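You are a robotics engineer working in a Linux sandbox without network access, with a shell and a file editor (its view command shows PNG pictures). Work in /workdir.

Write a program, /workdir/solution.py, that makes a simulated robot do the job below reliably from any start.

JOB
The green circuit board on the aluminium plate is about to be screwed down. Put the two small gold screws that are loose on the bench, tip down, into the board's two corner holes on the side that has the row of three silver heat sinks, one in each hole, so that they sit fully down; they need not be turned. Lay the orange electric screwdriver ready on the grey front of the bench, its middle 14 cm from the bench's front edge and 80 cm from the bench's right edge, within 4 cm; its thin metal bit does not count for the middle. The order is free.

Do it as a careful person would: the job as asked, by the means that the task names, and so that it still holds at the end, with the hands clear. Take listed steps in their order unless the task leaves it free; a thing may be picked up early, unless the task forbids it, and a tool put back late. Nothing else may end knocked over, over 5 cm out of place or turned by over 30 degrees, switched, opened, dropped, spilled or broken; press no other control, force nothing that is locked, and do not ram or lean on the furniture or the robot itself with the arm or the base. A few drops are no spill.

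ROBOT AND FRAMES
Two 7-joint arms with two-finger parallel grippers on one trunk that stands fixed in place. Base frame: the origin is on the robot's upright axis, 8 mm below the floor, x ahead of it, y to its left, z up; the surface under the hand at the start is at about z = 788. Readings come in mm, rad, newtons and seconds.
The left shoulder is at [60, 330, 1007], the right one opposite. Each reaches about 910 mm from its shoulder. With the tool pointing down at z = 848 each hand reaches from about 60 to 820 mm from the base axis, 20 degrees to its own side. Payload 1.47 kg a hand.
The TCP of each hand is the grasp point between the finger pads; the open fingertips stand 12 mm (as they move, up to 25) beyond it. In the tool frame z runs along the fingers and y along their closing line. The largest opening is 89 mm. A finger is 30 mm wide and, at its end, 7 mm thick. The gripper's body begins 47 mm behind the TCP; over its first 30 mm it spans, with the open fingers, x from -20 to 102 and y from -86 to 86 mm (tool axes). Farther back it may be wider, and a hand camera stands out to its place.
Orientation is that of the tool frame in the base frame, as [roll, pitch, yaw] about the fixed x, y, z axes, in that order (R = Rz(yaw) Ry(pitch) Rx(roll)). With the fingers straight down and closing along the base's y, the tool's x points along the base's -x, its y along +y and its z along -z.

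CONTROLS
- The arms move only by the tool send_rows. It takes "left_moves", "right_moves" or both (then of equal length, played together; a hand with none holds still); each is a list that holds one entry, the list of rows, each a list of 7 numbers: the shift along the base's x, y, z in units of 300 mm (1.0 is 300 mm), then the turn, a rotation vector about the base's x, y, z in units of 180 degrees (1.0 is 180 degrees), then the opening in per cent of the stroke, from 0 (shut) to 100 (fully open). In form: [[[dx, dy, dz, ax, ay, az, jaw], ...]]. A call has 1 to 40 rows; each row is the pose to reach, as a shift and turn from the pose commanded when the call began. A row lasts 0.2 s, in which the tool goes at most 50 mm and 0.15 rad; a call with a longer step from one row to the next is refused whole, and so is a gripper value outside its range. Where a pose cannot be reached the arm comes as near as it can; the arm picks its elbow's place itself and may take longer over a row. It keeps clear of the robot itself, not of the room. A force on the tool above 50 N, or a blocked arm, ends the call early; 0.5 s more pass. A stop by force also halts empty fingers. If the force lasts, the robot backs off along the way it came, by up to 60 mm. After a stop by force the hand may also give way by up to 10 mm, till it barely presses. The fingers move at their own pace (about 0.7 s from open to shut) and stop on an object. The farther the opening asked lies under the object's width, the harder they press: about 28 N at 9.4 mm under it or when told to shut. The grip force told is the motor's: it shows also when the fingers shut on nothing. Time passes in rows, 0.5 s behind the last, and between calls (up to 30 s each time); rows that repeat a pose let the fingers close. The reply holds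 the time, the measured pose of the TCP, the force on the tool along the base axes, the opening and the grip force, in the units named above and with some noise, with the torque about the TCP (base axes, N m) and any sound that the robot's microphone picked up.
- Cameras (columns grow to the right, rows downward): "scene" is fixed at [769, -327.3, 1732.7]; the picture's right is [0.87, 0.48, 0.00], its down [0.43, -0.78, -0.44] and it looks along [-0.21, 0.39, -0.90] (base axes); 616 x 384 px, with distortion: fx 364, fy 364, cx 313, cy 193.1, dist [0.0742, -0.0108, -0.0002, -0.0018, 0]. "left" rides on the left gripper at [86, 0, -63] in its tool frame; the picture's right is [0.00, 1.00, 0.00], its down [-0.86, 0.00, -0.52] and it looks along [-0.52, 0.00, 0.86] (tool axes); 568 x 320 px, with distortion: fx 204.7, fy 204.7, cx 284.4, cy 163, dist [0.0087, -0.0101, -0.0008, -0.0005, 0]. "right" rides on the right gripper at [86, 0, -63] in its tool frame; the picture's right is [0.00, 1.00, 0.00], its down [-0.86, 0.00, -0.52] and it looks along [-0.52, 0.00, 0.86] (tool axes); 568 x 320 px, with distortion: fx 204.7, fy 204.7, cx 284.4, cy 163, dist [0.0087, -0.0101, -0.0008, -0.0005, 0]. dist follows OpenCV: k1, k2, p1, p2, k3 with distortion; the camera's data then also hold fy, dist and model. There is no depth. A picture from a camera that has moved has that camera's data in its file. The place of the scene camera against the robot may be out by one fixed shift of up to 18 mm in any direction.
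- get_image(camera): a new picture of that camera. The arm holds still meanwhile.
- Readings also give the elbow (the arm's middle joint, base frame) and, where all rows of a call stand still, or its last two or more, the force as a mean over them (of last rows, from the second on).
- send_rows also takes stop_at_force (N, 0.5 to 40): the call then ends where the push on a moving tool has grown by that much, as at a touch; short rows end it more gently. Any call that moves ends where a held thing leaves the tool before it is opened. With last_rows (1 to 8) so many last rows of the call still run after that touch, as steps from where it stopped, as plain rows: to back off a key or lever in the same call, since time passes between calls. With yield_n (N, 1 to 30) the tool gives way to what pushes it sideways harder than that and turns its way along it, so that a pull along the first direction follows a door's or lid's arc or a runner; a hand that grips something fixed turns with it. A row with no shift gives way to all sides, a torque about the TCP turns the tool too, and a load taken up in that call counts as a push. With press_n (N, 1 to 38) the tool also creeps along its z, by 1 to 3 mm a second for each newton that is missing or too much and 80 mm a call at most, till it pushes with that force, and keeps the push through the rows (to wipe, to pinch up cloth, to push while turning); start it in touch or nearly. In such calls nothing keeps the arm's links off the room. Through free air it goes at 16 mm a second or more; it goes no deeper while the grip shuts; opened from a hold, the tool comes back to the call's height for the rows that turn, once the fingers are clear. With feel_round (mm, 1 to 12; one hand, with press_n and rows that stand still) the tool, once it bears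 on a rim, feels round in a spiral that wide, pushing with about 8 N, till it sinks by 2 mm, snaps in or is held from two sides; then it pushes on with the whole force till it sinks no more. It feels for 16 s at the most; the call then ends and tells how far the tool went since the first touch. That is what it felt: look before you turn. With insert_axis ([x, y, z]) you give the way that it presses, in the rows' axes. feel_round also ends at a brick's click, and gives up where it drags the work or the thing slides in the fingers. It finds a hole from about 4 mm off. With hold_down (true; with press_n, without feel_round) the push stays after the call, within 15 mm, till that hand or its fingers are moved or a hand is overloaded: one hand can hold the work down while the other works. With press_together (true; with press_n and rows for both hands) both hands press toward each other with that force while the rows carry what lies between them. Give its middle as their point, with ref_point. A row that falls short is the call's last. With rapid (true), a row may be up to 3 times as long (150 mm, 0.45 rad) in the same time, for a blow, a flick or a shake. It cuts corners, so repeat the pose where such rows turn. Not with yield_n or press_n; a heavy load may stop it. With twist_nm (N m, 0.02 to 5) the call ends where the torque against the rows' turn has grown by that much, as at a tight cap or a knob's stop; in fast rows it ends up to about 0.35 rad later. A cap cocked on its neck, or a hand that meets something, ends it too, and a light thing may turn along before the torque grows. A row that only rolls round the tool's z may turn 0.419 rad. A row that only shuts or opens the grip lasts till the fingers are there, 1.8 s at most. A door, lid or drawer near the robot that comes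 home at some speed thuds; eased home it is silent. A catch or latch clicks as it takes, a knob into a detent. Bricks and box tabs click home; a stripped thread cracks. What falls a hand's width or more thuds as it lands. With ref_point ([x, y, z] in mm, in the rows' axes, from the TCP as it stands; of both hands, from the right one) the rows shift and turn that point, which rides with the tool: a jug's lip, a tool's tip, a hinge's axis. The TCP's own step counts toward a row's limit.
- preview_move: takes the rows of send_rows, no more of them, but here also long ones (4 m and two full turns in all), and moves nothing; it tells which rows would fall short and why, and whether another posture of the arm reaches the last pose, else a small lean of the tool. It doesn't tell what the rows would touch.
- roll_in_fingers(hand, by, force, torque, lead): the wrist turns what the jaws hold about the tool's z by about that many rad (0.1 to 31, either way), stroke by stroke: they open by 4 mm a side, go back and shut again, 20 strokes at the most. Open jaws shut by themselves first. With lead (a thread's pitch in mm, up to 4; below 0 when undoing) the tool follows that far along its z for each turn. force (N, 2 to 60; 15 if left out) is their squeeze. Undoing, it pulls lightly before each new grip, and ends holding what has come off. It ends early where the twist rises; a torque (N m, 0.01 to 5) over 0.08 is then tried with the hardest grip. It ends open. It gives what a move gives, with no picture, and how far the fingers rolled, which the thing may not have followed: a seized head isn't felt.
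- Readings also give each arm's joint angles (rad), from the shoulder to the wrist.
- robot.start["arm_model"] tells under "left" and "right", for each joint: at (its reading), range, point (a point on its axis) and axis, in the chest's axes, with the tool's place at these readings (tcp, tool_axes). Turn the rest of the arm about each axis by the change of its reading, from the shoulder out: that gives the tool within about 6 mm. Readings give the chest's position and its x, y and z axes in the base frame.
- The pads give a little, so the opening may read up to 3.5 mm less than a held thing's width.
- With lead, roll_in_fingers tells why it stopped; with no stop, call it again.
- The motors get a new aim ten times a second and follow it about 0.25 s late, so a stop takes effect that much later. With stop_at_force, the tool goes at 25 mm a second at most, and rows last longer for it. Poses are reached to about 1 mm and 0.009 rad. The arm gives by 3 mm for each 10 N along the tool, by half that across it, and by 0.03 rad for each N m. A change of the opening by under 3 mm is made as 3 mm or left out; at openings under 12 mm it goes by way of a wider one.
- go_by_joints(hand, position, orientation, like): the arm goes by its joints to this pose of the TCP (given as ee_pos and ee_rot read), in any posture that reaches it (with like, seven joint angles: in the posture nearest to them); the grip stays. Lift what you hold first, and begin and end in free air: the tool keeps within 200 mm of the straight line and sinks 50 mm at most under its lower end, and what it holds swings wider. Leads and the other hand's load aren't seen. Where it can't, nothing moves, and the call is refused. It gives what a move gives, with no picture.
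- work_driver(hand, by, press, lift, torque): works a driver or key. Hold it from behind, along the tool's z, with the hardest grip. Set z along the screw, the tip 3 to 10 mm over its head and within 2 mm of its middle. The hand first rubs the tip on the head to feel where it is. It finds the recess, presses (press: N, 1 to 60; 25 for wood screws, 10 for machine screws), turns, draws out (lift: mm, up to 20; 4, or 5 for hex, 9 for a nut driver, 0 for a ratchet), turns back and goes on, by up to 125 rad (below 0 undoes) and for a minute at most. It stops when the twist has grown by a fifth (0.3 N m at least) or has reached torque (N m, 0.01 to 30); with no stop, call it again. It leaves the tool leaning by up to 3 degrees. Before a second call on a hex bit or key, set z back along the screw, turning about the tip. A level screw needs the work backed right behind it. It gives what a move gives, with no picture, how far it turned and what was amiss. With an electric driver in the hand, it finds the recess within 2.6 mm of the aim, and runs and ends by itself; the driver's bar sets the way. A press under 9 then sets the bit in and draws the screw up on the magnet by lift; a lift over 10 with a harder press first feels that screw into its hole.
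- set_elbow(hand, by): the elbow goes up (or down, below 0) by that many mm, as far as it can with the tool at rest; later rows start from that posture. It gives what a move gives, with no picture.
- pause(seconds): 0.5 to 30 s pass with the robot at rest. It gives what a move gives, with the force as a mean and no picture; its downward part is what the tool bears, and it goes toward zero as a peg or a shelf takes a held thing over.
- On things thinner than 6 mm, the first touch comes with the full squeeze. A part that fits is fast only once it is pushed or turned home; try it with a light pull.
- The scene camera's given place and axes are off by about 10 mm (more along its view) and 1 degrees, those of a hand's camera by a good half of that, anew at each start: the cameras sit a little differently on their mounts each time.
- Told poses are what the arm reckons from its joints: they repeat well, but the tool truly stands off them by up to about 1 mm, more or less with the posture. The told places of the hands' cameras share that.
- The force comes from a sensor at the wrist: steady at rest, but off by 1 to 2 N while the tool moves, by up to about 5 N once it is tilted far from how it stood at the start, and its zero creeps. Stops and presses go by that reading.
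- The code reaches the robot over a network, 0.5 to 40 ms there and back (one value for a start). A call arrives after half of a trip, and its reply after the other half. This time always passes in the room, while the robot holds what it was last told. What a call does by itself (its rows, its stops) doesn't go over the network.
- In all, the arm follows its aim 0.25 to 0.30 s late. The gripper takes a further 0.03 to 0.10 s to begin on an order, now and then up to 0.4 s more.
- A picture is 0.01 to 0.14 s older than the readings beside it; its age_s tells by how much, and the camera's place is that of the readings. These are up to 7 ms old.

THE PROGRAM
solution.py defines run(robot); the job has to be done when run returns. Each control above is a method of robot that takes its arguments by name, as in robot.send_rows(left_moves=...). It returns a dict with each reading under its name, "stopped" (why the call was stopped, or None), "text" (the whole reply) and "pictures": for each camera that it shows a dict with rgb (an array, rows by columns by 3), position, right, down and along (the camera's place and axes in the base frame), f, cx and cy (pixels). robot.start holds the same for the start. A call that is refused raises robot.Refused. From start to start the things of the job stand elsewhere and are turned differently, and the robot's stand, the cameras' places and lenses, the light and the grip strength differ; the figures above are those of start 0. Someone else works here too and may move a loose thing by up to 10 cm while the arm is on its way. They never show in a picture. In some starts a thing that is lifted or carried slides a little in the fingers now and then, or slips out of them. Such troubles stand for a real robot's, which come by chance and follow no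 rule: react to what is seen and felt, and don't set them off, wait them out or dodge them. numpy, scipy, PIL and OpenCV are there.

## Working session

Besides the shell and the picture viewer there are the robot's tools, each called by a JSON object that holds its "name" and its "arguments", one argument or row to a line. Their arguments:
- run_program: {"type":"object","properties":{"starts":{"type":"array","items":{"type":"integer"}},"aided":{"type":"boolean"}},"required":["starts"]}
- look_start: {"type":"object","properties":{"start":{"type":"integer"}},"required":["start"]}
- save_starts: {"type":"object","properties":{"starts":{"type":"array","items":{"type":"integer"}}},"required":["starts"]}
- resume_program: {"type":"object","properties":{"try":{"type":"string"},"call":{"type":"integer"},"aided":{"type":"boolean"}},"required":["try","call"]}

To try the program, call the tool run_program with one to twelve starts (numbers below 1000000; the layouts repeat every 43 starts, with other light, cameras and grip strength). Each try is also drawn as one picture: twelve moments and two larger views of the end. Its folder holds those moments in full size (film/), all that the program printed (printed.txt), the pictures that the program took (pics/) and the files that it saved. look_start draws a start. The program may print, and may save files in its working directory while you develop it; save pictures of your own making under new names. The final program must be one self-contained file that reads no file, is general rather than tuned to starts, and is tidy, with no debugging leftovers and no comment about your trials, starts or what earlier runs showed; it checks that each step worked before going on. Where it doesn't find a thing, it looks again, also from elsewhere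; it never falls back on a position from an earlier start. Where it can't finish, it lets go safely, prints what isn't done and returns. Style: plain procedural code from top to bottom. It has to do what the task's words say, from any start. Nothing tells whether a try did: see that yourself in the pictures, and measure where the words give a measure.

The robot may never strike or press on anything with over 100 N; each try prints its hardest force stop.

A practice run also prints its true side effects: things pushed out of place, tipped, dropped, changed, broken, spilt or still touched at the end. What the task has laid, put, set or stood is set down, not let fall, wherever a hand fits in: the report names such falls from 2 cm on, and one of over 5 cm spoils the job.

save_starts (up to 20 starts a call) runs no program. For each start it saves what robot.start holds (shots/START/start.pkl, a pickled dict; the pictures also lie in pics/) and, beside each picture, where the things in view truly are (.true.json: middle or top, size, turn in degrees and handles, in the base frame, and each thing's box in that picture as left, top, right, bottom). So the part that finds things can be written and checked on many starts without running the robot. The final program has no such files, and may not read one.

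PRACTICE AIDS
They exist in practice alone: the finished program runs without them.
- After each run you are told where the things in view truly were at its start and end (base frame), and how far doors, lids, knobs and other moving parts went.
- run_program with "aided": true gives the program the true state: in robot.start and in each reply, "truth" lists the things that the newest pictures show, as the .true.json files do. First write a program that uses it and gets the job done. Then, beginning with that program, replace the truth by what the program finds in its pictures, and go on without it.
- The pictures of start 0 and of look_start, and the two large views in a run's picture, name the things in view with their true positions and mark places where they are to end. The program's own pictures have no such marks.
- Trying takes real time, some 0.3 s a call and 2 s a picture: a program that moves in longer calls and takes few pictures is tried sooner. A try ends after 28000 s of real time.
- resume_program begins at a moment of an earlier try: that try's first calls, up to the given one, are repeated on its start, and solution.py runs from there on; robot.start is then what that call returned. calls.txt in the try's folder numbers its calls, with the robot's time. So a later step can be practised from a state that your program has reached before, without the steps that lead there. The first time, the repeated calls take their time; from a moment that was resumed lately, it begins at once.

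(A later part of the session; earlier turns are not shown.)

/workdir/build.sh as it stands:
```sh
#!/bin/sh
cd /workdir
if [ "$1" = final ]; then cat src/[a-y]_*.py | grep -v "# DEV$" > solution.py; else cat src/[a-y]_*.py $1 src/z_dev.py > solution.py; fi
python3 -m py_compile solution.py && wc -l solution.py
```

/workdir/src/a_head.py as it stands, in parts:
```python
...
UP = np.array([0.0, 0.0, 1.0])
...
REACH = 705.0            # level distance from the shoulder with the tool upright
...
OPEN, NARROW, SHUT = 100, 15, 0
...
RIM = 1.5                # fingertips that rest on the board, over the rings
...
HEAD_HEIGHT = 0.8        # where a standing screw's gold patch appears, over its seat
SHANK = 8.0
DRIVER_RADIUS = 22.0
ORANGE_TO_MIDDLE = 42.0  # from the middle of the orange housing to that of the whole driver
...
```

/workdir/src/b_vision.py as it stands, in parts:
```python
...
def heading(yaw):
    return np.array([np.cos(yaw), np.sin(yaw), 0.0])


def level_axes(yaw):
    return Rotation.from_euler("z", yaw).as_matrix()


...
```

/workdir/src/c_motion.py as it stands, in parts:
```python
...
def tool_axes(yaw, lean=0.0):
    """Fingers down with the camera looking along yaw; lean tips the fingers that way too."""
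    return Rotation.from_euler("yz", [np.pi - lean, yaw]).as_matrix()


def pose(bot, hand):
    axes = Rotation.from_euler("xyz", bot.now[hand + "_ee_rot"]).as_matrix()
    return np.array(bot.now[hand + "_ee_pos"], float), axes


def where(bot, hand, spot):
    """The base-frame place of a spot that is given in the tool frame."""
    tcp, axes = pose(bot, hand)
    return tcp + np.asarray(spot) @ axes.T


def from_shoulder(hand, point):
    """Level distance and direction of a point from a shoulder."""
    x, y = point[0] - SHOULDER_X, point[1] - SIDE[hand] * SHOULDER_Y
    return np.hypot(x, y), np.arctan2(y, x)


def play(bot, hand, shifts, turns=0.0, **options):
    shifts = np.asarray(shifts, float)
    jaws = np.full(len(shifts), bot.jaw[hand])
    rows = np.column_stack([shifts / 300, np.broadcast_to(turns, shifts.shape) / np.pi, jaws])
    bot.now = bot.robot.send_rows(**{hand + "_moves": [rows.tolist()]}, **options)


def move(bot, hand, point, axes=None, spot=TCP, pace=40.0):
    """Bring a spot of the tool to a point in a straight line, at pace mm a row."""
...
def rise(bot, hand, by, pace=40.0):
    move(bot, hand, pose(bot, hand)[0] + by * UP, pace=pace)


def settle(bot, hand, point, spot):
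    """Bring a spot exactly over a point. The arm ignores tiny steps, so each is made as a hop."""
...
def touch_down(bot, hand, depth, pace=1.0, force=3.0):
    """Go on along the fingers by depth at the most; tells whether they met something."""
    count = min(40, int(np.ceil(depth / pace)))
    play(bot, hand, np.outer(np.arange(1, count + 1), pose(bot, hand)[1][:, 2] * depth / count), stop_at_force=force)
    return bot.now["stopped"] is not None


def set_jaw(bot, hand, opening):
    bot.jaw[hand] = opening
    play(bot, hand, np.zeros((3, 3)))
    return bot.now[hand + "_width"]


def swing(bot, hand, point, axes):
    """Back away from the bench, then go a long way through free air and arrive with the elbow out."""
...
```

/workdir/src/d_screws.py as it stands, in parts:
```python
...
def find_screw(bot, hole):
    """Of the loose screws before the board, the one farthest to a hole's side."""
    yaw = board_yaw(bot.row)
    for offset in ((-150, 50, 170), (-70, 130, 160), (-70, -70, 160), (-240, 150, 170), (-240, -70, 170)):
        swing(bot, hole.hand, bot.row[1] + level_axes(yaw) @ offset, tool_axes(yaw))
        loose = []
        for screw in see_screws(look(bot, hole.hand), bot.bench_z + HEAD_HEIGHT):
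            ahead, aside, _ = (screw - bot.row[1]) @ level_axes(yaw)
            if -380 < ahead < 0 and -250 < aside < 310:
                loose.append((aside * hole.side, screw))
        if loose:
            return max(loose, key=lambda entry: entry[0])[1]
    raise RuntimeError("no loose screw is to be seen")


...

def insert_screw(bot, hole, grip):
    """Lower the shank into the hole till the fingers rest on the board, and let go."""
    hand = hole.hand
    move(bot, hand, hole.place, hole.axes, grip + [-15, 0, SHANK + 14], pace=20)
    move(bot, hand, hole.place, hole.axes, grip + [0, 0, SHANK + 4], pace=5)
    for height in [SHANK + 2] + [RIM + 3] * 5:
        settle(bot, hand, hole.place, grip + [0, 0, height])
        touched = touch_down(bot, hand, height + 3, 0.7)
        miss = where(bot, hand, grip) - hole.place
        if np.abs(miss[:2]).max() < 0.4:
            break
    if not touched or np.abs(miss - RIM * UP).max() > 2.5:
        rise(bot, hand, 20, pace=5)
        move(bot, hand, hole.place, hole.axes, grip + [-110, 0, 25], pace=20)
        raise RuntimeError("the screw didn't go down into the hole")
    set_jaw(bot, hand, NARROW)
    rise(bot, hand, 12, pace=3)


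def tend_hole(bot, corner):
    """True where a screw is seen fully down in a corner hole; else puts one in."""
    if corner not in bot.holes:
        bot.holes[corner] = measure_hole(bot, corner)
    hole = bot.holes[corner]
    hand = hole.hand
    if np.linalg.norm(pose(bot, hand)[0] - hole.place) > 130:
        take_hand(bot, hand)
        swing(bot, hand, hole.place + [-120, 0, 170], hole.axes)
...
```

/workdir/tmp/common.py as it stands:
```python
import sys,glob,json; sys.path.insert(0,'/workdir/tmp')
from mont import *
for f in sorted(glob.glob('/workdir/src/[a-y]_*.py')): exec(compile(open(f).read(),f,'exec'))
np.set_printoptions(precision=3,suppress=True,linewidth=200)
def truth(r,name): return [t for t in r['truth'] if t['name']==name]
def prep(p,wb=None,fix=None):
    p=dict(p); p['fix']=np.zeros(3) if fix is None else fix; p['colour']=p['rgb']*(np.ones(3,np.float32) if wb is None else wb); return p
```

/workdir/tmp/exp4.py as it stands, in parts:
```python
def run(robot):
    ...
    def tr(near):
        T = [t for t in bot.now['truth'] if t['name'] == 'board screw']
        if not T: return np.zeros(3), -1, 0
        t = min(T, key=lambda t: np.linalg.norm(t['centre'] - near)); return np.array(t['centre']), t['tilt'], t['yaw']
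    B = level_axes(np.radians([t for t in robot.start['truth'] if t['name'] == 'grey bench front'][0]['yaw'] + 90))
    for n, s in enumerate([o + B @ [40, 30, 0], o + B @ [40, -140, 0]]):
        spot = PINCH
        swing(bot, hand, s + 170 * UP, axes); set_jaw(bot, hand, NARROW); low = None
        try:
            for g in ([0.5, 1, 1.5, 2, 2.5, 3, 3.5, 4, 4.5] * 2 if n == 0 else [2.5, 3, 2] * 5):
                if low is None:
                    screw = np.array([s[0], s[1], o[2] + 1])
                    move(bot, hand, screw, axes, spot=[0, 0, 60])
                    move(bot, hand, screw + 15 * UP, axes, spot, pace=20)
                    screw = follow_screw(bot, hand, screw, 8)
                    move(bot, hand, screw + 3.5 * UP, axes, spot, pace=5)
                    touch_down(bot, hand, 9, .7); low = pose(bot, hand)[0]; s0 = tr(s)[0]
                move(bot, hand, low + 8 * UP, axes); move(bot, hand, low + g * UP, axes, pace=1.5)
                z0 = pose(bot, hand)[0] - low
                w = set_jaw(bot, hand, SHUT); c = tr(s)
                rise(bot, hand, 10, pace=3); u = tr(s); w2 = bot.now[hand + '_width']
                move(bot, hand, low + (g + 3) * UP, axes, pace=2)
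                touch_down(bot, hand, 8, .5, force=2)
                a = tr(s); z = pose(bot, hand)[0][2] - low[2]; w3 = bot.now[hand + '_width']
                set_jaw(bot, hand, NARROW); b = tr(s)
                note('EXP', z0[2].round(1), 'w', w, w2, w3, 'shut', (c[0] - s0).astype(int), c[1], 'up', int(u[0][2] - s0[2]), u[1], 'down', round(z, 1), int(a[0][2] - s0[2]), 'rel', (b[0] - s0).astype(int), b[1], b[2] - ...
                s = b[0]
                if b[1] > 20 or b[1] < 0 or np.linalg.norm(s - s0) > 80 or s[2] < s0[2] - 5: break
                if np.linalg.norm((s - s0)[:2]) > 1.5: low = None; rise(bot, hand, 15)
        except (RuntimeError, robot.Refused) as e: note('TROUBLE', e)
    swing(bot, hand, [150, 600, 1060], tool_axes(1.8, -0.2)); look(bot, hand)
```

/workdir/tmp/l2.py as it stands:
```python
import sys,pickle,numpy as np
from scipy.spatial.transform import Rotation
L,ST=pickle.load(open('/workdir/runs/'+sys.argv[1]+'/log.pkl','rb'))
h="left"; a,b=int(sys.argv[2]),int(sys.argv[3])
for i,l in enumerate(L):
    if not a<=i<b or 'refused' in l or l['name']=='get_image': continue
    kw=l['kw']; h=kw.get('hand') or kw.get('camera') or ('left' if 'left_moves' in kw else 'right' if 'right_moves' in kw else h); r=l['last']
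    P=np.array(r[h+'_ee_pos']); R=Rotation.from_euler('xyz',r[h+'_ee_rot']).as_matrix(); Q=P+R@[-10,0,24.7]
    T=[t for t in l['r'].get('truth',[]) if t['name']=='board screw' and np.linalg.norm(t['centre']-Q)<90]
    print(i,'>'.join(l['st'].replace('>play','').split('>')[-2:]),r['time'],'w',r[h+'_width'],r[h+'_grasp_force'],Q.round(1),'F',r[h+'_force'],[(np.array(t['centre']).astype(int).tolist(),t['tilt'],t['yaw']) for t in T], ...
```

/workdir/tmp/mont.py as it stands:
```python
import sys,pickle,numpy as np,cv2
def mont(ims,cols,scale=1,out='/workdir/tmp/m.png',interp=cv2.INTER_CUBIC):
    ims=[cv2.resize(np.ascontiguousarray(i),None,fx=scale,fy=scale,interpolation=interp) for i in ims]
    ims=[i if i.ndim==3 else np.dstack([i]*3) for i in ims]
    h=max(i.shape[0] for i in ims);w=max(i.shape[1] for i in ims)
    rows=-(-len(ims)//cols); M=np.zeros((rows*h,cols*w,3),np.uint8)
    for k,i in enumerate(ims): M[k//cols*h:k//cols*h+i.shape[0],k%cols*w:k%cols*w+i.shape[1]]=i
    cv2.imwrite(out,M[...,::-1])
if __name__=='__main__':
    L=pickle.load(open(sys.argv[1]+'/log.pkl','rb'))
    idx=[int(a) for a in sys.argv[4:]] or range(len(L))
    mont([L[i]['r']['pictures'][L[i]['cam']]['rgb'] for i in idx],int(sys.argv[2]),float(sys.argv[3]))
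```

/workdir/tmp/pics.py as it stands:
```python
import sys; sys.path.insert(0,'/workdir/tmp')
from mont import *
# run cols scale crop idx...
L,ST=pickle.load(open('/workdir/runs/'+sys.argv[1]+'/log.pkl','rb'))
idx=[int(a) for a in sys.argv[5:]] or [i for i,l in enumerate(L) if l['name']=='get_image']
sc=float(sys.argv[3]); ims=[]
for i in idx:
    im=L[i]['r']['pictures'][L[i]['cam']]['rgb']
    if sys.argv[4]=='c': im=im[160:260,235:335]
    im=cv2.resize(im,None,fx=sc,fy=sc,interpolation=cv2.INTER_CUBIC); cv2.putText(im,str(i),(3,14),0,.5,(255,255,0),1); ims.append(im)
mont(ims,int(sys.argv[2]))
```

```bash
cd /workdir && python3 - <<'E'
import re
p='src/d_screws.py'; s=open(p).read()
a=s.index('def insert_screw'); b=s.index('def tend_hole')
s=s[:a]+'''def insert_screw(bot, hole, grip):
    """Lower the screw till its washer's edge bears on the hole's rim, let go, and ease it home.

    So it is never let fall.
    """
    hand, aim = hole.hand, grip + [0, hole.side * ON_RIM, 0]
    move(bot, hand, hole.place, hole.axes, aim + [-15, 0, SHANK + 14], pace=20)
    move(bot, hand, hole.place, hole.axes, aim + [0, 0, SHANK + 4], pace=5)
    for height in [SHANK + 2] + [RIM + 3] * 5:
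        settle(bot, hand, hole.place, aim + [0, 0, height])
        touched = touch_down(bot, hand, height + 3, 0.7)
        miss = where(bot, hand, aim) - hole.place
        if np.abs(miss[:2]).max() < 0.5:
            break
    if not touched or np.abs(miss - RIM * UP).max() > 2.5:
        rise(bot, hand, 20, pace=5)
        move(bot, hand, hole.place, hole.axes, grip + [-110, 0, 25], pace=20)
        raise RuntimeError("the screw didn't go down into the hole")
    slack = (set_jaw(bot, hand, NARROW) - WASHER) / 2
    play(bot, hand, np.outer(np.linspace(0.1, 1, 10), hole.side * (slack + ON_RIM) * hole.axes[:, 1]))
    rise(bot, hand, 12, pace=3)


'''+s[b:]
s=s.replace("swing(bot, hole.hand, bot.row[1] + level_axes(yaw) @ offset, tool_axes(yaw))","swing(bot, hole.hand, within_reach(hole.hand, bot.row[1] + level_axes(yaw) @ offset), tool_axes(yaw))")
open(p,'w').write(s)
p='src/c_motion.py'; s=open(p).read()
s=s.replace('''def play(''','''def within_reach(hand, point):
    distance, direction = from_shoulder(hand, point)
    return point - max(0.0, distance - REACH + 60) * heading(direction)


def play(''',1)
open(p,'w').write(s)
p='src/a_head.py'; s=open(p).read()
s=s.replace("SHANK = 8.0\n","SHANK, WASHER = 8.0, 7.0  # a screw's length under the head, and its width\nON_RIM = 2.0             # so far off a hole's middle, the washer bears on its rim\n")
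open(p,'w').write(s)
E
./build.sh
```

```text
781 solution.py
```

{"name": "run_program", "arguments": {
  "starts": [12,13,14,9,15,16],
  "aided": true
}}

```text
start 12: the program ran to its end; ended at 368 s after 286 calls; force stops 0; side effects: none; picture: runs/016_start12/film.png
truly, at the start (base frame, mm): near left screw hole top [698.0, 113.0, 793.0], turned -93.0 degrees; near right screw hole top [697.0, -54.0, 793.0], turned -93.0 degrees; electric screwdriver middle [594.0, -306.0, 805.0], turned -135.0 degrees; grey bench front top [469.0, 187.0, 783.0], turned -93.0 degrees; direction switch middle [595.0, -301.0, 829.0], slid to 0.0 (shut 0.0, open 9.0); screwdriver trigger middle [643.0, -288.0, 805.0], turned to -0.0 degrees (shut 0.0, open 6.0); torque ring middle [663.0, -232.0, 805.0], turned to 0.0 degrees (shut -60.0, open 60.0); screwdriver bit middle [693.0, -203.0, 805.0], turned to -0.0 degrees (shut 0.0, open 360.0); bright blue parts bin middle [667.0, 421.0, 806.0], turned -95.0 degrees; air screwdriver bit middle [764.0, -198.0, 792.0], turned to 0.0 degrees (shut 0.0, open 360.0); aluminium chassis plate middle [789.0, 5.0, 831.0], turned -90.0 degrees
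truly, at the end (base frame, mm): board screw middle [698.0, 113.0, 792.0], turned -132.0 degrees; near left screw hole top [698.0, 113.0, 793.0], turned -93.0 degrees; board screw middle [696.0, -55.0, 794.0], turned -71.0 degrees; near right screw hole top [697.0, -54.0, 793.0], turned -93.0 degrees; electric screwdriver middle [468.0, -81.0, 805.0], turned -94.0 degrees; grey bench front top [469.0, 187.0, 783.0], turned -93.0 degrees; bright blue parts bin middle [667.0, 421.0, 806.0], turned -95.0 degrees
truly, parts that move: direction switch slides from 0 (shut) to 9 (open) mm: 0 at the start, 0 to 0 on the way, 0 at the end; screwdriver trigger turns from 0 (shut) to 6 (open) degrees: -0 at the start, -0 to -0 on the way, -0 at the end; torque ring turns from -60 (shut) to 60 (open) degrees: 0 at the start, 0 to 0 on the way, -0 at the end; screwdriver bit turns from 0 (shut) to 360 (open) degrees: -0 at the start, -0 to -0 on the way, 0 at the end; air screwdriver bit turns from 0 (shut) to 360 (open) degrees: 0 at the start, 0 to 0 on the way, 0 at the end; air screwdriver lever turns from 0 (shut) to 6 (open) degrees: -0 at the start, -0 to -0 on the way, -0 at the end

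start 13: the program ran to its end; ended at 374 s after 291 calls; force stops 1, the hardest at 50 N; side effects: none; picture: runs/016_start13/film.png
truly, at the start (base frame, mm): board screw middle [466.0, 224.0, 773.0], turned -85.0 degrees; near left screw hole top [665.0, 149.0, 784.0], turned -85.0 degrees; near right screw hole top [689.0, -16.0, 784.0], turned -85.0 degrees; electric screwdriver middle [648.0, -283.0, 796.0], turned -114.0 degrees; grey bench front top [429.0, 191.0, 774.0], turned -85.0 degrees; direction switch middle [647.0, -278.0, 820.0], slid to 0.0 (shut 0.0, open 9.0); torque ring middle [686.0, -190.0, 796.0], turned to -0.0 degrees (shut -60.0, open 60.0); screwdriver trigger middle [687.0, -250.0, 796.0], turned to -0.0 degrees (shut 0.0, open 6.0); screwdriver bit middle [703.0, -152.0, 796.0], turned to -0.0 degrees (shut 0.0, open 360.0); bright blue parts bin middle [592.0, 451.0, 797.0], turned -87.0 degrees; power board middle [749.0, 76.0, 814.0], turned -82.0 degrees; dark blue parts bin middle [667.0, 451.0, 794.0], turned -86.0 degrees; air screwdriver bit middle [774.0, -149.0, 783.0], turned to 0.0 degrees (shut 0.0, open 360.0); dark green screw box middle [751.0, 433.0, 800.0], turned -87.0 degrees; aluminium chassis plate middle [771.0, 55.0, 822.0], turned -82.0 degrees
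truly, at the end (base frame, mm): board screw middle [665.0, 149.0, 783.0], turned -98.0 degrees; near left screw hole top [665.0, 149.0, 784.0], turned -85.0 degrees; board screw middle [689.0, -16.0, 783.0], turned -85.0 degrees; near right screw hole top [689.0, -16.0, 784.0], turned -85.0 degrees; electric screwdriver middle [463.0, -73.0, 796.0], turned -85.0 degrees; grey bench front top [429.0, 191.0, 774.0], turned -85.0 degrees; bright blue parts bin middle [592.0, 451.0, 797.0], turned -87.0 degrees; dark blue parts bin middle [667.0, 451.0, 794.0], turned -86.0 degrees
truly, parts that move: direction switch slides from 0 (shut) to 9 (open) mm: 0 at the start, 0 to 0 on the way, 0 at the end; torque ring turns from -60 (shut) to 60 (open) degrees: -0 at the start, -0 to -0 on the way, -0 at the end; screwdriver trigger turns from 0 (shut) to 6 (open) degrees: -0 at the start, -0 to -0 on the way, -0 at the end; screwdriver bit turns from 0 (shut) to 360 (open) degrees: -0 at the start, -0 to -0 on the way, 0 at the end; air screwdriver bit turns from 0 (shut) to 360 (open) degrees: 0 at the start, 0 to 0 on the way, 0 at the end; air screwdriver lever turns from 0 (shut) to 6 (open) degrees: -0 at the start, -0 to -0 on the way, -0 at the end

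start 14: the program ran to its end; ended at 510 s after 423 calls; force stops 0; side effects: none; picture: runs/016_start14/film.png
truly, at the start (base frame, mm): board screw middle [458.0, 354.0, 788.0], turned -86.0 degrees; near left screw hole top [656.0, 274.0, 799.0], turned -86.0 degrees; near right screw hole top [675.0, 108.0, 799.0], turned -86.0 degrees; electric screwdriver middle [558.0, -65.0, 811.0], turned -112.0 degrees; grey bench front top [420.0, 322.0, 789.0], turned -86.0 degrees; direction switch middle [557.0, -60.0, 835.0], slid to 0.0 (shut 0.0, open 9.0); screwdriver trigger middle [596.0, -30.0, 811.0], turned to -0.0 degrees (shut 0.0, open 6.0); torque ring middle [593.0, 30.0, 811.0], turned to -0.0 degrees (shut -60.0, open 60.0); screwdriver bit middle [609.0, 68.0, 811.0], turned to -0.0 degrees (shut 0.0, open 360.0); bright blue parts bin middle [590.0, 577.0, 812.0], turned -88.0 degrees; air screwdriver bit middle [758.0, -26.0, 798.0], turned to 0.0 degrees (shut 0.0, open 360.0); power board middle [738.0, 200.0, 829.0], turned -83.0 degrees; dark blue parts bin middle [665.0, 576.0, 809.0], turned -88.0 degrees; aluminium chassis plate middle [759.0, 178.0, 837.0], turned -83.0 degrees
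truly, at the end (base frame, mm): board screw middle [656.0, 275.0, 798.0], turned -87.0 degrees; near left screw hole top [656.0, 274.0, 799.0], turned -86.0 degrees; board screw middle [675.0, 108.0, 798.0], turned 120.0 degrees; near right screw hole top [675.0, 108.0, 799.0], turned -86.0 degrees; electric screwdriver middle [452.0, 54.0, 811.0], turned -87.0 degrees; grey bench front top [420.0, 322.0, 789.0], turned -86.0 degrees; screwdriver bit middle [440.0, 196.0, 811.0], turned to 12.2 degrees (shut 0.0, open 360.0); bright blue parts bin middle [590.0, 577.0, 812.0], turned -88.0 degrees; torque ring middle [443.0, 155.0, 811.0], turned to 0.1 degrees (shut -60.0, open 60.0)
truly, parts that move: direction switch slides from 0 (shut) to 9 (open) mm: 0 at the start, 0 to 0 on the way, 0 at the end; screwdriver trigger turns from 0 (shut) to 6 (open) degrees: -0 at the start, -0 to -0 on the way, -0 at the end; torque ring turns from -60 (shut) to 60 (open) degrees: -0 at the start, -0.2 to 0.2 on the way, 0.1 at the end; screwdriver bit turns from 0 (shut) to 360 (open) degrees: -0 at the start, -37.3 to 37 on the way, 12.2 at the end; air screwdriver bit turns from 0 (shut) to 360 (open) degrees: 0 at the start, 0 to 0 on the way, 0 at the end

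start 9: the program ran to its end; ended at 374 s after 291 calls; force stops 0; side effects: none; picture: runs/016_start9/film.png
truly, at the start (base frame, mm): near left screw hole top [713.0, 174.0, 786.0], turned -87.0 degrees; near right screw hole top [730.0, 8.0, 786.0], turned -87.0 degrees; electric screwdriver middle [653.0, -230.0, 798.0], turned -168.0 degrees; grey bench front top [477.0, 224.0, 776.0], turned -87.0 degrees; direction switch middle [656.0, -226.0, 823.0], slid to 0.0 (shut 0.0, open 9.0); screwdriver trigger middle [704.0, -243.0, 798.0], turned to -0.0 degrees (shut 0.0, open 6.0); torque ring middle [752.0, -207.0, 798.0], turned to 0.0 degrees (shut -60.0, open 60.0); screwdriver bit middle [792.0, -199.0, 798.0], turned to -0.0 degrees (shut 0.0, open 360.0); bright blue parts bin middle [650.0, 478.0, 799.0], turned -89.0 degrees; air screwdriver bit middle [811.0, -128.0, 785.0], turned to 0.0 degrees (shut 0.0, open 360.0)
truly, at the end (base frame, mm): board screw middle [712.0, 174.0, 785.0], turned -83.0 degrees; near left screw hole top [713.0, 174.0, 786.0], turned -87.0 degrees; board screw middle [730.0, 8.0, 785.0], turned -107.0 degrees; near right screw hole top [730.0, 8.0, 786.0], turned -87.0 degrees; electric screwdriver middle [500.0, -43.0, 798.0], turned -87.0 degrees; grey bench front top [477.0, 224.0, 776.0], turned -87.0 degrees; bright blue parts bin middle [650.0, 478.0, 799.0], turned -89.0 degrees
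truly, parts that move: direction switch slides from 0 (shut) to 9 (open) mm: 0 at the start, 0 to 0 on the way, 0 at the end; screwdriver trigger turns from 0 (shut) to 6 (open) degrees: -0 at the start, -0 to -0 on the way, -0 at the end; torque ring turns from -60 (shut) to 60 (open) degrees: 0 at the start, 0 to 0 on the way, 0 at the end; screwdriver bit turns from 0 (shut) to 360 (open) degrees: -0 at the start, -0 to -0 on the way, -0 at the end; air screwdriver bit turns from 0 (shut) to 360 (open) degrees: 0 at the start, 0 to 0 on the way, 0 at the end; air screwdriver lever turns from 0 (shut) to 6 (open) degrees: -0 at the start, -0 to -0 on the way, -0 at the end

start 15: the program ran to its end; ended at 306 s after 240 calls; force stops 0; side effects: none; picture: runs/016_start15/film.png
truly, at the start (base frame, mm): near left screw hole top [719.0, 99.0, 792.0], turned -97.0 degrees; near right screw hole top [707.0, -67.0, 792.0], turned -97.0 degrees; electric screwdriver middle [578.0, -277.0, 805.0], turned -168.0 degrees; grey bench front top [496.0, 189.0, 783.0], turned -97.0 degrees; direction switch middle [582.0, -273.0, 829.0], slid to 0.0 (shut 0.0, open 9.0); screwdriver trigger middle [629.0, -289.0, 805.0], turned to -0.0 degrees (shut 0.0, open 6.0); torque ring middle [677.0, -253.0, 805.0], turned to 0.0 degrees (shut -60.0, open 60.0); screwdriver bit middle [717.0, -244.0, 805.0], turned to -0.0 degrees (shut 0.0, open 360.0); air screwdriver bit middle [764.0, -215.0, 791.0], turned to 0.0 degrees (shut 0.0, open 360.0); bright blue parts bin middle [709.0, 409.0, 806.0], turned -99.0 degrees; aluminium chassis plate middle [802.0, -15.0, 830.0], turned -94.0 degrees; power board middle [785.0, 11.0, 822.0], turned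 -94.0 degrees
truly, at the end (base frame, mm): board screw middle [719.0, 99.0, 791.0], turned -96.0 degrees; near left screw hole top [719.0, 99.0, 792.0], turned -97.0 degrees; board screw middle [707.0, -67.0, 791.0], turned -105.0 degrees; near right screw hole top [707.0, -67.0, 792.0], turned -97.0 degrees; electric screwdriver middle [474.0, -80.0, 805.0], turned -98.0 degrees; grey bench front top [496.0, 189.0, 783.0], turned -97.0 degrees
truly, parts that move: direction switch slides from 0 (shut) to 9 (open) mm: 0 at the start, 0 to 0 on the way, 0 at the end; screwdriver trigger turns from 0 (shut) to 6 (open) degrees: -0 at the start, -0 to -0 on the way, -0 at the end; torque ring turns from -60 (shut) to 60 (open) degrees: 0 at the start, 0 to 0 on the way, -0 at the end; screwdriver bit turns from 0 (shut) to 360 (open) degrees: -0 at the start, -0 to -0 on the way, 0 at the end; air screwdriver bit turns from 0 (shut) to 360 (open) degrees: 0 at the start, 0 to 0 on the way, 0 at the end; air screwdriver lever turns from 0 (shut) to 6 (open) degrees: -0 at the start, -0 to -0 on the way, -0 at the end

start 16: the program ran to its end; ended at 327 s after 248 calls; force stops 0; side effects: none; picture: runs/016_start16/film.png
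truly, at the start (base frame, mm): near left screw hole top [680.0, 151.0, 787.0], turned -85.0 degrees; near right screw hole top [703.0, -14.0, 787.0], turned -85.0 degrees; electric screwdriver middle [647.0, -297.0, 800.0], turned -156.0 degrees; grey bench front top [443.0, 193.0, 778.0], turned -85.0 degrees; screwdriver trigger middle [699.0, -298.0, 800.0], turned to -0.0 degrees (shut 0.0, open 6.0); torque ring middle [738.0, -253.0, 800.0], turned to 0.0 degrees (shut -60.0, open 60.0); screwdriver bit middle [775.0, -237.0, 800.0], turned to -0.0 degrees (shut 0.0, open 360.0)
truly, at the end (base frame, mm): board screw middle [680.0, 152.0, 786.0], turned -81.0 degrees; near left screw hole top [680.0, 151.0, 787.0], turned -85.0 degrees; board screw middle [703.0, -14.0, 786.0], turned -86.0 degrees; near right screw hole top [703.0, -14.0, 787.0], turned -85.0 degrees; electric screwdriver middle [483.0, -74.0, 800.0], turned -85.0 degrees; grey bench front top [443.0, 193.0, 778.0], turned -85.0 degrees; bright blue parts bin middle [606.0, 453.0, 801.0], turned -87.0 degrees; dark blue parts bin middle [681.0, 454.0, 798.0], turned -86.0 degrees
truly, parts that move: screwdriver trigger turns from 0 (shut) to 6 (open) degrees: -0 at the start, -0 to -0 on the way, -0 at the end; torque ring turns from -60 (shut) to 60 (open) degrees: 0 at the start, 0 to 0 on the way, 0 at the end; screwdriver bit turns from 0 (shut) to 360 (open) degrees: -0 at the start, -0 to -0 on the way, -0 at the end; direction switch slides from 0 (shut) to 9 (open) mm: 0 at the start, 0 to 0 on the way, 0 at the end; air screwdriver bit turns from 0 (shut) to 360 (open) degrees: 0 at the start, 0 to 0 on the way, 0 at the end; air screwdriver lever turns from 0 (shut) to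 6 (open) degrees: -0 at the start, -0 to -0 on the way, -0 at the end
```

```bash
cd /workdir && python3 tmp/sum.py 016; python3 tmp/rel.py 016
```

```text
9: t=374 [-1  0 -1]t0 [ 0  0 -1]t0 drv [ 6. 12.  0.] tilt 0 goal [ 4.  8. -1.] sinks [3] slide [0.3, 0.4] seat l -0.5 0.2 1.4|r -2.1 0.3 1.9|l -0.7 0.2 1.3|r -2.6 0.0 1.3
12: t=368 [ 0  0 -1]t0 [-1 -1  1]t0 drv [11. 12.  0.] tilt 0 goal [ 8. 10.  1.] sinks [3] slide [1.0, 0.3] seat l -0.9 -0.1 1.0|r -8.6 -2.3 1.1|r -2.0 -0.8 1.6|l -1.0 -0.1 0.8|r -1.3 -0.9 1.5
     [171] TROUBLE no loose screw is to be seen
13: t=374 [ 0  0 -1]t0 [ 0  0 -1]t0 drv [ 9. 14.  0.] tilt 0 goal [ 5. 14.  1.] sinks [3] slide [0.7, 0.8] seat l -2.9 -0.3 2.2|l -1.2 0.8 0.9|r -0.5 -0.2 0.6|l -0.5 0.7 0.9|r -0.3 -0.4 1.0
14: t=510 [ 0  1 -1]t0 [ 0  0 -1]t0 drv [13. 10.  0.] tilt 0 goal [9. 8. 3.] sinks [3] slide [0.4, 0.8, 1.9] seat l -0.7 0.4 1.0|l -0.3 0.4 0.8|r -1.0 -0.8 1.1
     [178] TROUBLE the screw isn't where it was seen
     [209] TROUBLE the screw isn't where it was seen
     [238] TROUBLE the screw isn't where it was seen
     [266] TROUBLE the screw isn't where it was seen
     [298] TROUBLE the fingers found no ground beside the screw
15: t=306 [ 0  0 -1]t0 [ 0  0 -1]t0 drv [ 8. 10.  0.] tilt 0 goal [5. 9. 1.] sinks [3] slide [0.5, 0.4] seat l -0.8 -0.0 1.4|r -1.0 -0.0 1.3|l -1.1 0.2 0.9|r -0.7 -0.1 1.4
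16: t=327 [ 0  1 -1]t0 [ 0  0 -1]t0 drv [14. 10.  0.] tilt 0 goal [12.  8.  1.] sinks [3] slide [0.0, 0.1] seat l -0.5 0.5 1.0|r -1.4 -0.3 1.3|l -1.0 0.4 1.0|r -1.6 -0.3 1.4
016_start12 72 l l Fz -0.1 ([0, -2, 1], 0, -134) -> ([0, 0, -1], 0, -132)
016_start12 147 r r Fz 0.7 ([0, 2, 1], 5, -134) -> ([0, 2, 1], 0, -133) ([0, 1, 1], 11, -134) ([5, -2, 1], 0, -79)
016_start12 201 r r Fz 0.3 ([-2, 2, 1], 0, -75) -> ([-2, 2, 1], 0, -75) ([-1, -1, 1], 0, -71)
016_start13 80 l l Fz 0.4 ([0, -2, 1], 2, -85) -> ([0, -2, 1], 0, -85) ([0, -1, 1], 12, -84) ([0, -1, 1], 13, -84)
016_start13 203 r r Fz 0.5 ([-1, 2, 1], 0, -85) -> ([-1, 2, 1], 0, -85) ([0, 0, -1], 0, -85)
016_start14 70 l l Fz 0.3 ([1, -1, 1], 1, -87) -> ([1, -2, 1], 0, -87) ([0, 1, -1], 0, -87)
016_start14 144 l r Fz -0.2 ([0, 3, 1], 0, -87) -> ([0, 3, 1], 0, -87) ([-32, -11, -7], 80, 105) ([-33, -13, -7], 80, 75)
016_start14 329 l r Fz -0.2 ([0, 1, 2], 30, 94) -> ([0, 0, -1], 0, 120)
016_start15 74 l l Fz 0.7 ([-1, -2, 2], 1, -97) -> ([-1, -2, 2], 0, -97) ([0, 0, -1], 0, -96)
016_start15 158 r r Fz 0.8 ([0, 2, 2], 2, -98) -> ([0, 2, 2], 0, -98) ([0, 0, -1], 0, -105)
016_start16 85 l l Fz 0.7 ([0, -1, 1], 1, -85) -> ([0, -2, 1], 0, -85) ([0, 1, -1], 0, -82) ([0, 1, -1], 0, -81)
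016_start16 166 r r Fz 1.1 ([0, 2, 2], 3, -85) -> ([0, 2, 1], 0, -85) ([0, 0, -1], 0, -86)
016_start9 82 l l Fz 0.7 ([1, -2, 1], 1, -88) -> ([1, -2, 1], 0, -87) ([-1, 0, -1], 0, -83)
016_start9 170 l r Fz 0.3 ([1, 2, 2], 10, -88) -> ([0, 2, 1], 0, -90) ([0, 0, -1], 0, -105)
```

```bash
cd /workdir && python3 tmp/l2.py 016_start13 77 84 | cut -c1-150; python3 tmp/l2.py 016_start13 100 125 | grep -v settle| cut -c1-150; echo; python3 tmp/l2.py 016_start12 146 150 | cut -c1-150; python3 tmp/l2.py 016_start12 200 204 | cut -c1-150;echo; python3 tmp/l2.py 016_start14 143 147 | cut -c1-150; python3 tmp/l2.py 016_start14 305 332 | grep -v settle | cut -c1-150; python3 -c "import mujoco" 
```

```text
77 insert_screw>settle 93.4 w 7.0 23.6 [665.  145.6 796.9] F [-0.3, 0.3, 0.4] [([665, 147, 795], 2, -85.0)]  
78 insert_screw>settle 95.2 w 7.0 24.0 [665.2 145.9 795.9] F [0.0, 0.3, -0.3] [([665, 147, 794], 2, -85.0)]  
79 insert_screw>touch_down 99.0 w 7.0 24.2 [665.3 146.  786.8] F [-0.3, 0.2, 0.4] [([665, 147, 785], 2, -85.0)] stopped in row 17 (left hand): the for
80 insert_screw>set_jaw 100.4 w 13.3 0.0 [665.3 146.1 786.8] F [-0.1, 0.3, 0.0] [([665, 147, 785], 0, -85.0)]  
81 tend_hole>insert_screw 103.0 w 13.3 0.1 [665.2 150.8 786.8] F [-0.2, 0.0, 0.0] [([665, 148, 785], 12, -84.0)]  
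82 rise>move 104.5 w 13.3 0.0 [664.7 150.7 798.7] F [-0.3, -0.1, -0.1] [([665, 148, 785], 13, -84.0)]  
83 look_sidelong>move 105.5 w 13.3 0.0 [629.3 144.3 810.3] F [-0.4, 0.7, -0.2] [([665, 148, 785], 13, -84.0)]  
103 pinch_screw>touch_down 131.8 w 13.3 0.1 [665.3 147.3 786.8] F [-0.3, 0.9, 0.8] [([665, 149, 783], 0, -86.0)] stopped in row 10 (left hand): the fo
104 follow_screw>look 132.9 w 13.3 0.0 [665.3 147.2 786.8] F [-0.1, 0.8, 0.5] [([665, 149, 783], 0, -86.0)]  
106 pinch_screw>move 133.9 w 13.3 0.0 [663.4 147.7 790.9] F [-0.1, 0.2, -0.3] [([665, 149, 783], 0, -86.0)]  
114 pinch_screw>touch_down 148.8 w 13.3 0.1 [662.9 148.1 786.8] F [-0.2, 0.7, 0.8] [([665, 149, 783], 0, -86.0)] stopped in row 10 (left hand): the fo
115 follow_screw>look 149.9 w 13.3 0.1 [662.9 148.  786.8] F [-0.3, 0.6, 0.4] [([665, 149, 783], 0, -86.0)]  
117 pinch_screw>set_jaw 150.8 w 6.3 0.4 [662.9 147.7 787. ] F [0.0, 0.3, 0.0] [([665, 149, 783], 0, -90.0)] stopped in row 1 (left hand): the force on
118 rise>move 152.5 w 0.0 17.6 [662.9 147.9 802.9] F [-0.3, 0.1, -0.2] [([665, 149, 783], 0, -98.0)]  
119 insert_screw>move 153.3 w 0.0 16.9 [650.5 144.4 806.7] F [-0.6, 0.2, -0.2] [([665, 149, 783], 0, -98.0)]  
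120 insert_screw>move 154.7 w 0.0 17.4 [664.7 145.4 797.9] F [-0.3, 0.4, 0.3] [([665, 149, 783], 0, -98.0)]  
123 insert_screw>touch_down 161.5 w 0.0 17.6 [664.7 145.6 788.9] F [-0.7, 0.4, 0.4] [([665, 149, 783], 0, -98.0)] stopped in row 14 (left hand): the f
124 insert_screw>set_jaw 162.8 w 12.9 0.0 [664.7 145.6 788.9] F [-0.5, 0.2, 0.1] [([665, 149, 783], 0, -98.0)]  

146 insert_screw>touch_down 184.7 w 7.1 28.0 [696.7 -52.1 795.4] F [0.4, -0.5, 0.7] [([697, -52, 794], 5, -134.0)] stopped in row 17 (right hand): the
147 insert_screw>set_jaw 186.0 w 13.2 0.1 [696.7 -52.1 795.6] F [0.2, -0.3, 0.9] [([697, -52, 794], 0, -133.0)]  
148 tend_hole>insert_screw 188.6 w 13.2 0.1 [697.1 -56.8 795.9] F [0.3, -0.5, 0.2] [([697, -53, 794], 11, -134.0)]  
149 rise>move 190.2 w 13.2 0.0 [697.3 -56.9 807.7] F [0.2, -0.6, -0.1] [([702, -56, 794], 0, -79.0)]  
200 insert_screw>touch_down 253.5 w 7.1 27.9 [695.8 -52.  795.9] F [0.4, -0.6, 0.3] [([695, -52, 794], 0, -75.0)] stopped in row 17 (right hand): the 
201 insert_screw>set_jaw 254.9 w 13.2 0.0 [695.8 -52.  796. ] F [0.6, -0.4, 0.4] [([695, -52, 794], 0, -75.0)]  
202 tend_hole>insert_screw 257.5 w 13.2 0.1 [695.4 -57.8 796.1] F [0.3, -0.8, 0.0] [([696, -55, 794], 0, -71.0)]  
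203 rise>move 259.1 w 13.2 0.2 [696.  -57.2 807.9] F [0.4, -0.5, 0.0] [([696, -55, 794], 0, -71.0)]  

143 insert_screw>touch_down 174.4 w 7.1 28.0 [675.9 112.5 804.2] F [0.0, -0.1, -0.2] [([675, 111, 800], 0, -87.0)] stopped in row 17 (left hand): the 
144 insert_screw>set_jaw 175.8 w 13.3 0.1 [675.9 112.4 804.3] F [0.1, -0.2, -0.3] [([675, 111, 800], 0, -87.0)]  
145 tend_hole>insert_screw 178.3 w 13.3 0.1 [676.5 107.8 804. ] F [0.4, 0.1, -0.8] [([643, 97, 792], 80, 105.0)]  
146 rise>move 179.8 w 13.3 0.2 [676.2 107.4 816.2] F [0.3, 0.1, -0.9] [([642, 95, 792], 80, 75.0)]  
305 find_screw>look 359.7 w 13.6 0.0 [520.9 227.8 946.2] F [0.6, -0.3, -0.6] []  
307 fetch_screw>move 362.1 w 13.6 0.1 [648.6 102.5 859.2] F [0.5, -0.2, -0.4] [([642, 95, 792], 80, 75.0)]  
308 follow_screw>look 363.2 w 13.6 0.0 [648.5 102.6 859. ] F [0.6, -0.3, -0.4] [([642, 95, 792], 80, 75.0)]  
310 pinch_screw>move 365.1 w 13.6 0.1 [641.9  97.3 807. ] F [0.5, -0.2, -0.6] [([642, 95, 792], 80, 75.0)]  
311 follow_screw>look 366.2 w 13.6 0.0 [641.9  97.3 807.2] F [0.5, -0.2, -0.5] [([642, 95, 792], 80, 75.0)]  
313 pinch_screw>move 367.4 w 13.6 0.1 [642.9  97.4 796.4] F [0.5, -0.2, -0.6] [([642, 95, 792], 80, 75.0)]  
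315 pinch_screw>touch_down 371.8 w 13.6 0.1 [643.6  97.8 792.1] F [0.3, 0.2, 0.2] [([642, 95, 792], 80, 75.0)] stopped in row 11 (left hand): the forc
316 follow_screw>look 372.9 w 13.6 0.0 [643.6  97.7 792.1] F [0.3, 0.0, -0.2] [([642, 95, 792], 80, 75.0)]  
318 pinch_screw>set_jaw 374.2 w 7.1 27.2 [643.6  97.6 792.1] F [0.3, -0.1, -0.5] [([643, 95, 789], 30, 94.0)]  
319 rise>move 375.8 w 7.1 27.7 [643.1  98.1 803.8] F [0.5, -0.1, -0.8] [([643, 95, 801], 30, 94.0)]  
320 rise>move 376.5 w 7.1 28.0 [643.7  98.2 831.5] F [0.8, 0.0, -0.8] [([643, 95, 828], 30, 94.0)]  
321 fetch_screw>move 377.8 w 7.1 29.0 [565.9  97.4 832.9] F [0.5, 0.4, -0.3] [([566, 95, 831], 30, 94.0)]  
322 fetch_screw>look 378.9 w 7.1 28.4 [565.7  97.3 832.9] F [0.6, -0.2, -0.6] [([566, 94, 831], 30, 94.0)]  
324 insert_screw>move 380.6 w 7.1 27.7 [660.3 110.6 824.9] F [0.4, 0.0, -0.7] [([660, 108, 822], 31, 94.0)]  
325 insert_screw>move 381.9 w 7.1 27.7 [675.7 112.  814. ] F [0.2, 0.0, -0.6] [([676, 109, 811], 31, 94.0)]  
328 insert_screw>touch_down 389.3 w 7.1 28.3 [675.1 112.  804.4] F [0.4, 0.0, -0.2] [([675, 109, 801], 30, 94.0)] stopped in row 17 (left hand): the f
329 insert_screw>set_jaw 390.6 w 13.3 0.1 [675.1 112.1 804.4] F [0.5, 0.0, -0.7] [([675, 108, 798], 0, 120.0)]  
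330 tend_hole>insert_screw 393.1 w 13.3 0.0 [676.2 106.7 804.2] F [0.6, -0.1, -0.2] [([675, 108, 798], 0, 120.0)]  
331 rise>move 394.8 w 13.3 0.0 [676.  107.  816.6] F [0.4, 0.0, -0.5] [([675, 108, 798], 0, 120.0)]  
```

```bash
cd /workdir && python3 - <<'E'
import pickle
L,ST=pickle.load(open('runs/016_start14/log.pkl','rb'))
print([(i,l['st'].split('>')[-2]) for i,l in enumerate(L) if l['name']=='get_image' and 150<i<335])
E
python3 tmp/pics.py 016_start14 4 3 c 177 208 237 265
```

```text
[(155, 'find_screw'), (158, 'find_screw'), (161, 'follow_screw'), (164, 'follow_screw'), (177, 'follow_screw'), (182, 'look_sidelong'), (187, 'find_screw'), (190, 'find_screw'), (193, 'follow_screw'), (196, 'follow_screw'), (208, 'follow_screw'), (213, 'look_sidelong'), (218, 'find_screw'), (221, 'follow_screw'), (224, 'follow_screw'), (237, 'follow_screw'), (242, 'look_sidelong'), (247, 'find_screw'), (250, 'follow_screw'), (253, 'follow_screw'), (265, 'follow_screw'), (270, 'look_sidelong'), (275, 'find_screw'), (278, 'follow_screw'), (281, 'follow_screw'), (294, 'follow_screw'), (301, 'look_sidelong'), (306, 'find_screw'), (309, 'follow_screw'), (312, 'follow_screw'), (317, 'follow_screw'), (323, 'fetch_screw')]
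```

View /workdir/tmp/m.png

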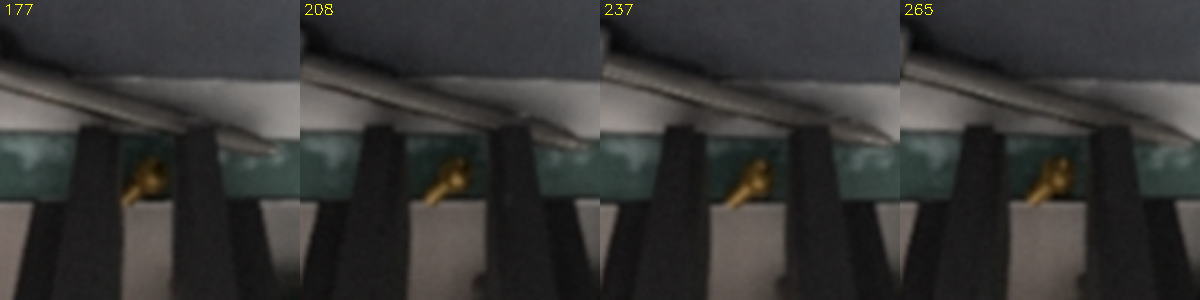

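```bash
cd /workdir && python3 - <<'E'
s=open('tmp/exp4.py').read()
s=s.replace("for g in ([0.5, 1, 1.5, 2, 2.5, 3, 3.5, 4, 4.5] * 2 if n == 0 else [2.5, 3, 2] * 5):","for g, mm in [(g, mm) for mm in (6.2, 5.6, 5, 4.4, 3.8, 3) for g in ((1.2, 2.2) if n == 0 else (1.7, 2.7))]:")
s=s.replace("w = set_jaw(bot, hand, SHUT); c = tr(s)\n                rise(bot, hand, 10, pace=3);","w = set_jaw(bot, hand, mm / .89); c = tr(s); f = bot.now[hand + '_grasp_force']; dz = pose(bot, hand)[0][2] - low[2]\n                play(bot, hand, np.outer([2, 4, 6, 8, 10], UP));")
s=s.replace("'w', w, w2, w3,","round(dz,1), mm, 'f', f, 'w', w, w2, w3,")
open('tmp/exp4.py','w').write(s)
E
./build.sh tmp/exp4.py
```

```text
817 solution.py
```

{"name": "run_program", "arguments": {
  "starts": [0,9],
  "aided": true
}}

```text
start 0: the program ran to its end; ended at 298 s after 226 calls; force stops 1, the hardest at 50 N; side effects: none; picture: runs/017_start0/film.png
truly, at the start (base frame, mm): near left screw hole top [707.0, 196.0, 797.0], turned -94.0 degrees; near right screw hole top [704.0, 29.0, 797.0], turned -94.0 degrees; electric screwdriver middle [589.0, -227.0, 810.0], turned -95.0 degrees; grey bench front top [480.0, 275.0, 788.0], turned -94.0 degrees; direction switch middle [586.0, -223.0, 834.0], slid to 0.0 (shut 0.0, open 9.0); torque ring middle [596.0, -126.0, 810.0], turned to -0.0 degrees (shut -60.0, open 60.0); screwdriver bit middle [600.0, -85.0, 810.0], turned to -0.0 degrees (shut 0.0, open 360.0); screwdriver trigger middle [616.0, -183.0, 810.0], turned to -0.0 degrees (shut 0.0, open 6.0); air screwdriver bit middle [768.0, -116.0, 796.0], turned to 0.0 degrees (shut 0.0, open 360.0); aluminium chassis plate middle [797.0, 86.0, 835.0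], turned -91.0 degrees
truly, at the end (base frame, mm): near left screw hole top [707.0, 196.0, 797.0], turned -94.0 degrees; near right screw hole top [704.0, 29.0, 797.0], turned -94.0 degrees; electric screwdriver middle [589.0, -227.0, 810.0], turned -95.0 degrees; grey bench front top [480.0, 275.0, 788.0], turned -94.0 degrees; direction switch middle [586.0, -223.0, 834.0], slid to 0.0 (shut 0.0, open 9.0)
truly, parts that move: direction switch slides from 0 (shut) to 9 (open) mm: 0 at the start, 0 to 0 on the way, 0 at the end; torque ring turns from -60 (shut) to 60 (open) degrees: -0 at the start, -0 to -0 on the way, -0 at the end; screwdriver bit turns from 0 (shut) to 360 (open) degrees: -0 at the start, -0 to -0 on the way, -0 at the end; screwdriver trigger turns from 0 (shut) to 6 (open) degrees: -0 at the start, -0 to -0 on the way, -0 at the end; air screwdriver bit turns from 0 (shut) to 360 (open) degrees: 0 at the start, 0 to 0 on the way, 0 at the end

start 9: the program ran to its end; ended at 177 s after 128 calls; force stops 1, the hardest at 50 N; side effects: set screw was dropped, not set down; picture: runs/017_start9/film.png
truly, at the start (base frame, mm): near left screw hole top [713.0, 174.0, 786.0], turned -87.0 degrees; near right screw hole top [730.0, 8.0, 786.0], turned -87.0 degrees; electric screwdriver middle [653.0, -230.0, 798.0], turned -168.0 degrees; grey bench front top [477.0, 224.0, 776.0], turned -87.0 degrees; direction switch middle [656.0, -226.0, 823.0], slid to 0.0 (shut 0.0, open 9.0); screwdriver trigger middle [704.0, -243.0, 798.0], turned to -0.0 degrees (shut 0.0, open 6.0); torque ring middle [752.0, -207.0, 798.0], turned to 0.0 degrees (shut -60.0, open 60.0); screwdriver bit middle [792.0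, -199.0, 798.0], turned to -0.0 degrees (shut 0.0, open 360.0); bright blue parts bin middle [650.0, 478.0, 799.0], turned -89.0 degrees; air screwdriver bit middle [811.0, -128.0, 785.0], turned to 0.0 degrees (shut 0.0, open 360.0)
truly, at the end (base frame, mm): near left screw hole top [713.0, 174.0, 786.0], turned -87.0 degrees; near right screw hole top [730.0, 8.0, 786.0], turned -87.0 degrees; electric screwdriver middle [653.0, -230.0, 798.0], turned -168.0 degrees; grey bench front top [477.0, 224.0, 776.0], turned -87.0 degrees
truly, parts that move: direction switch slides from 0 (shut) to 9 (open) mm: 0 at the start, 0 to 0 on the way, 0 at the end; screwdriver trigger turns from 0 (shut) to 6 (open) degrees: -0 at the start, -0 to -0 on the way, -0 at the end; torque ring turns from -60 (shut) to 60 (open) degrees: 0 at the start, 0 to 0 on the way, 0 at the end; screwdriver bit turns from 0 (shut) to 360 (open) degrees: -0 at the start, -0 to -0 on the way, -0 at the end; air screwdriver bit turns from 0 (shut) to 360 (open) degrees: 0 at the start, 0 to 0 on the way, 0 at the end
```

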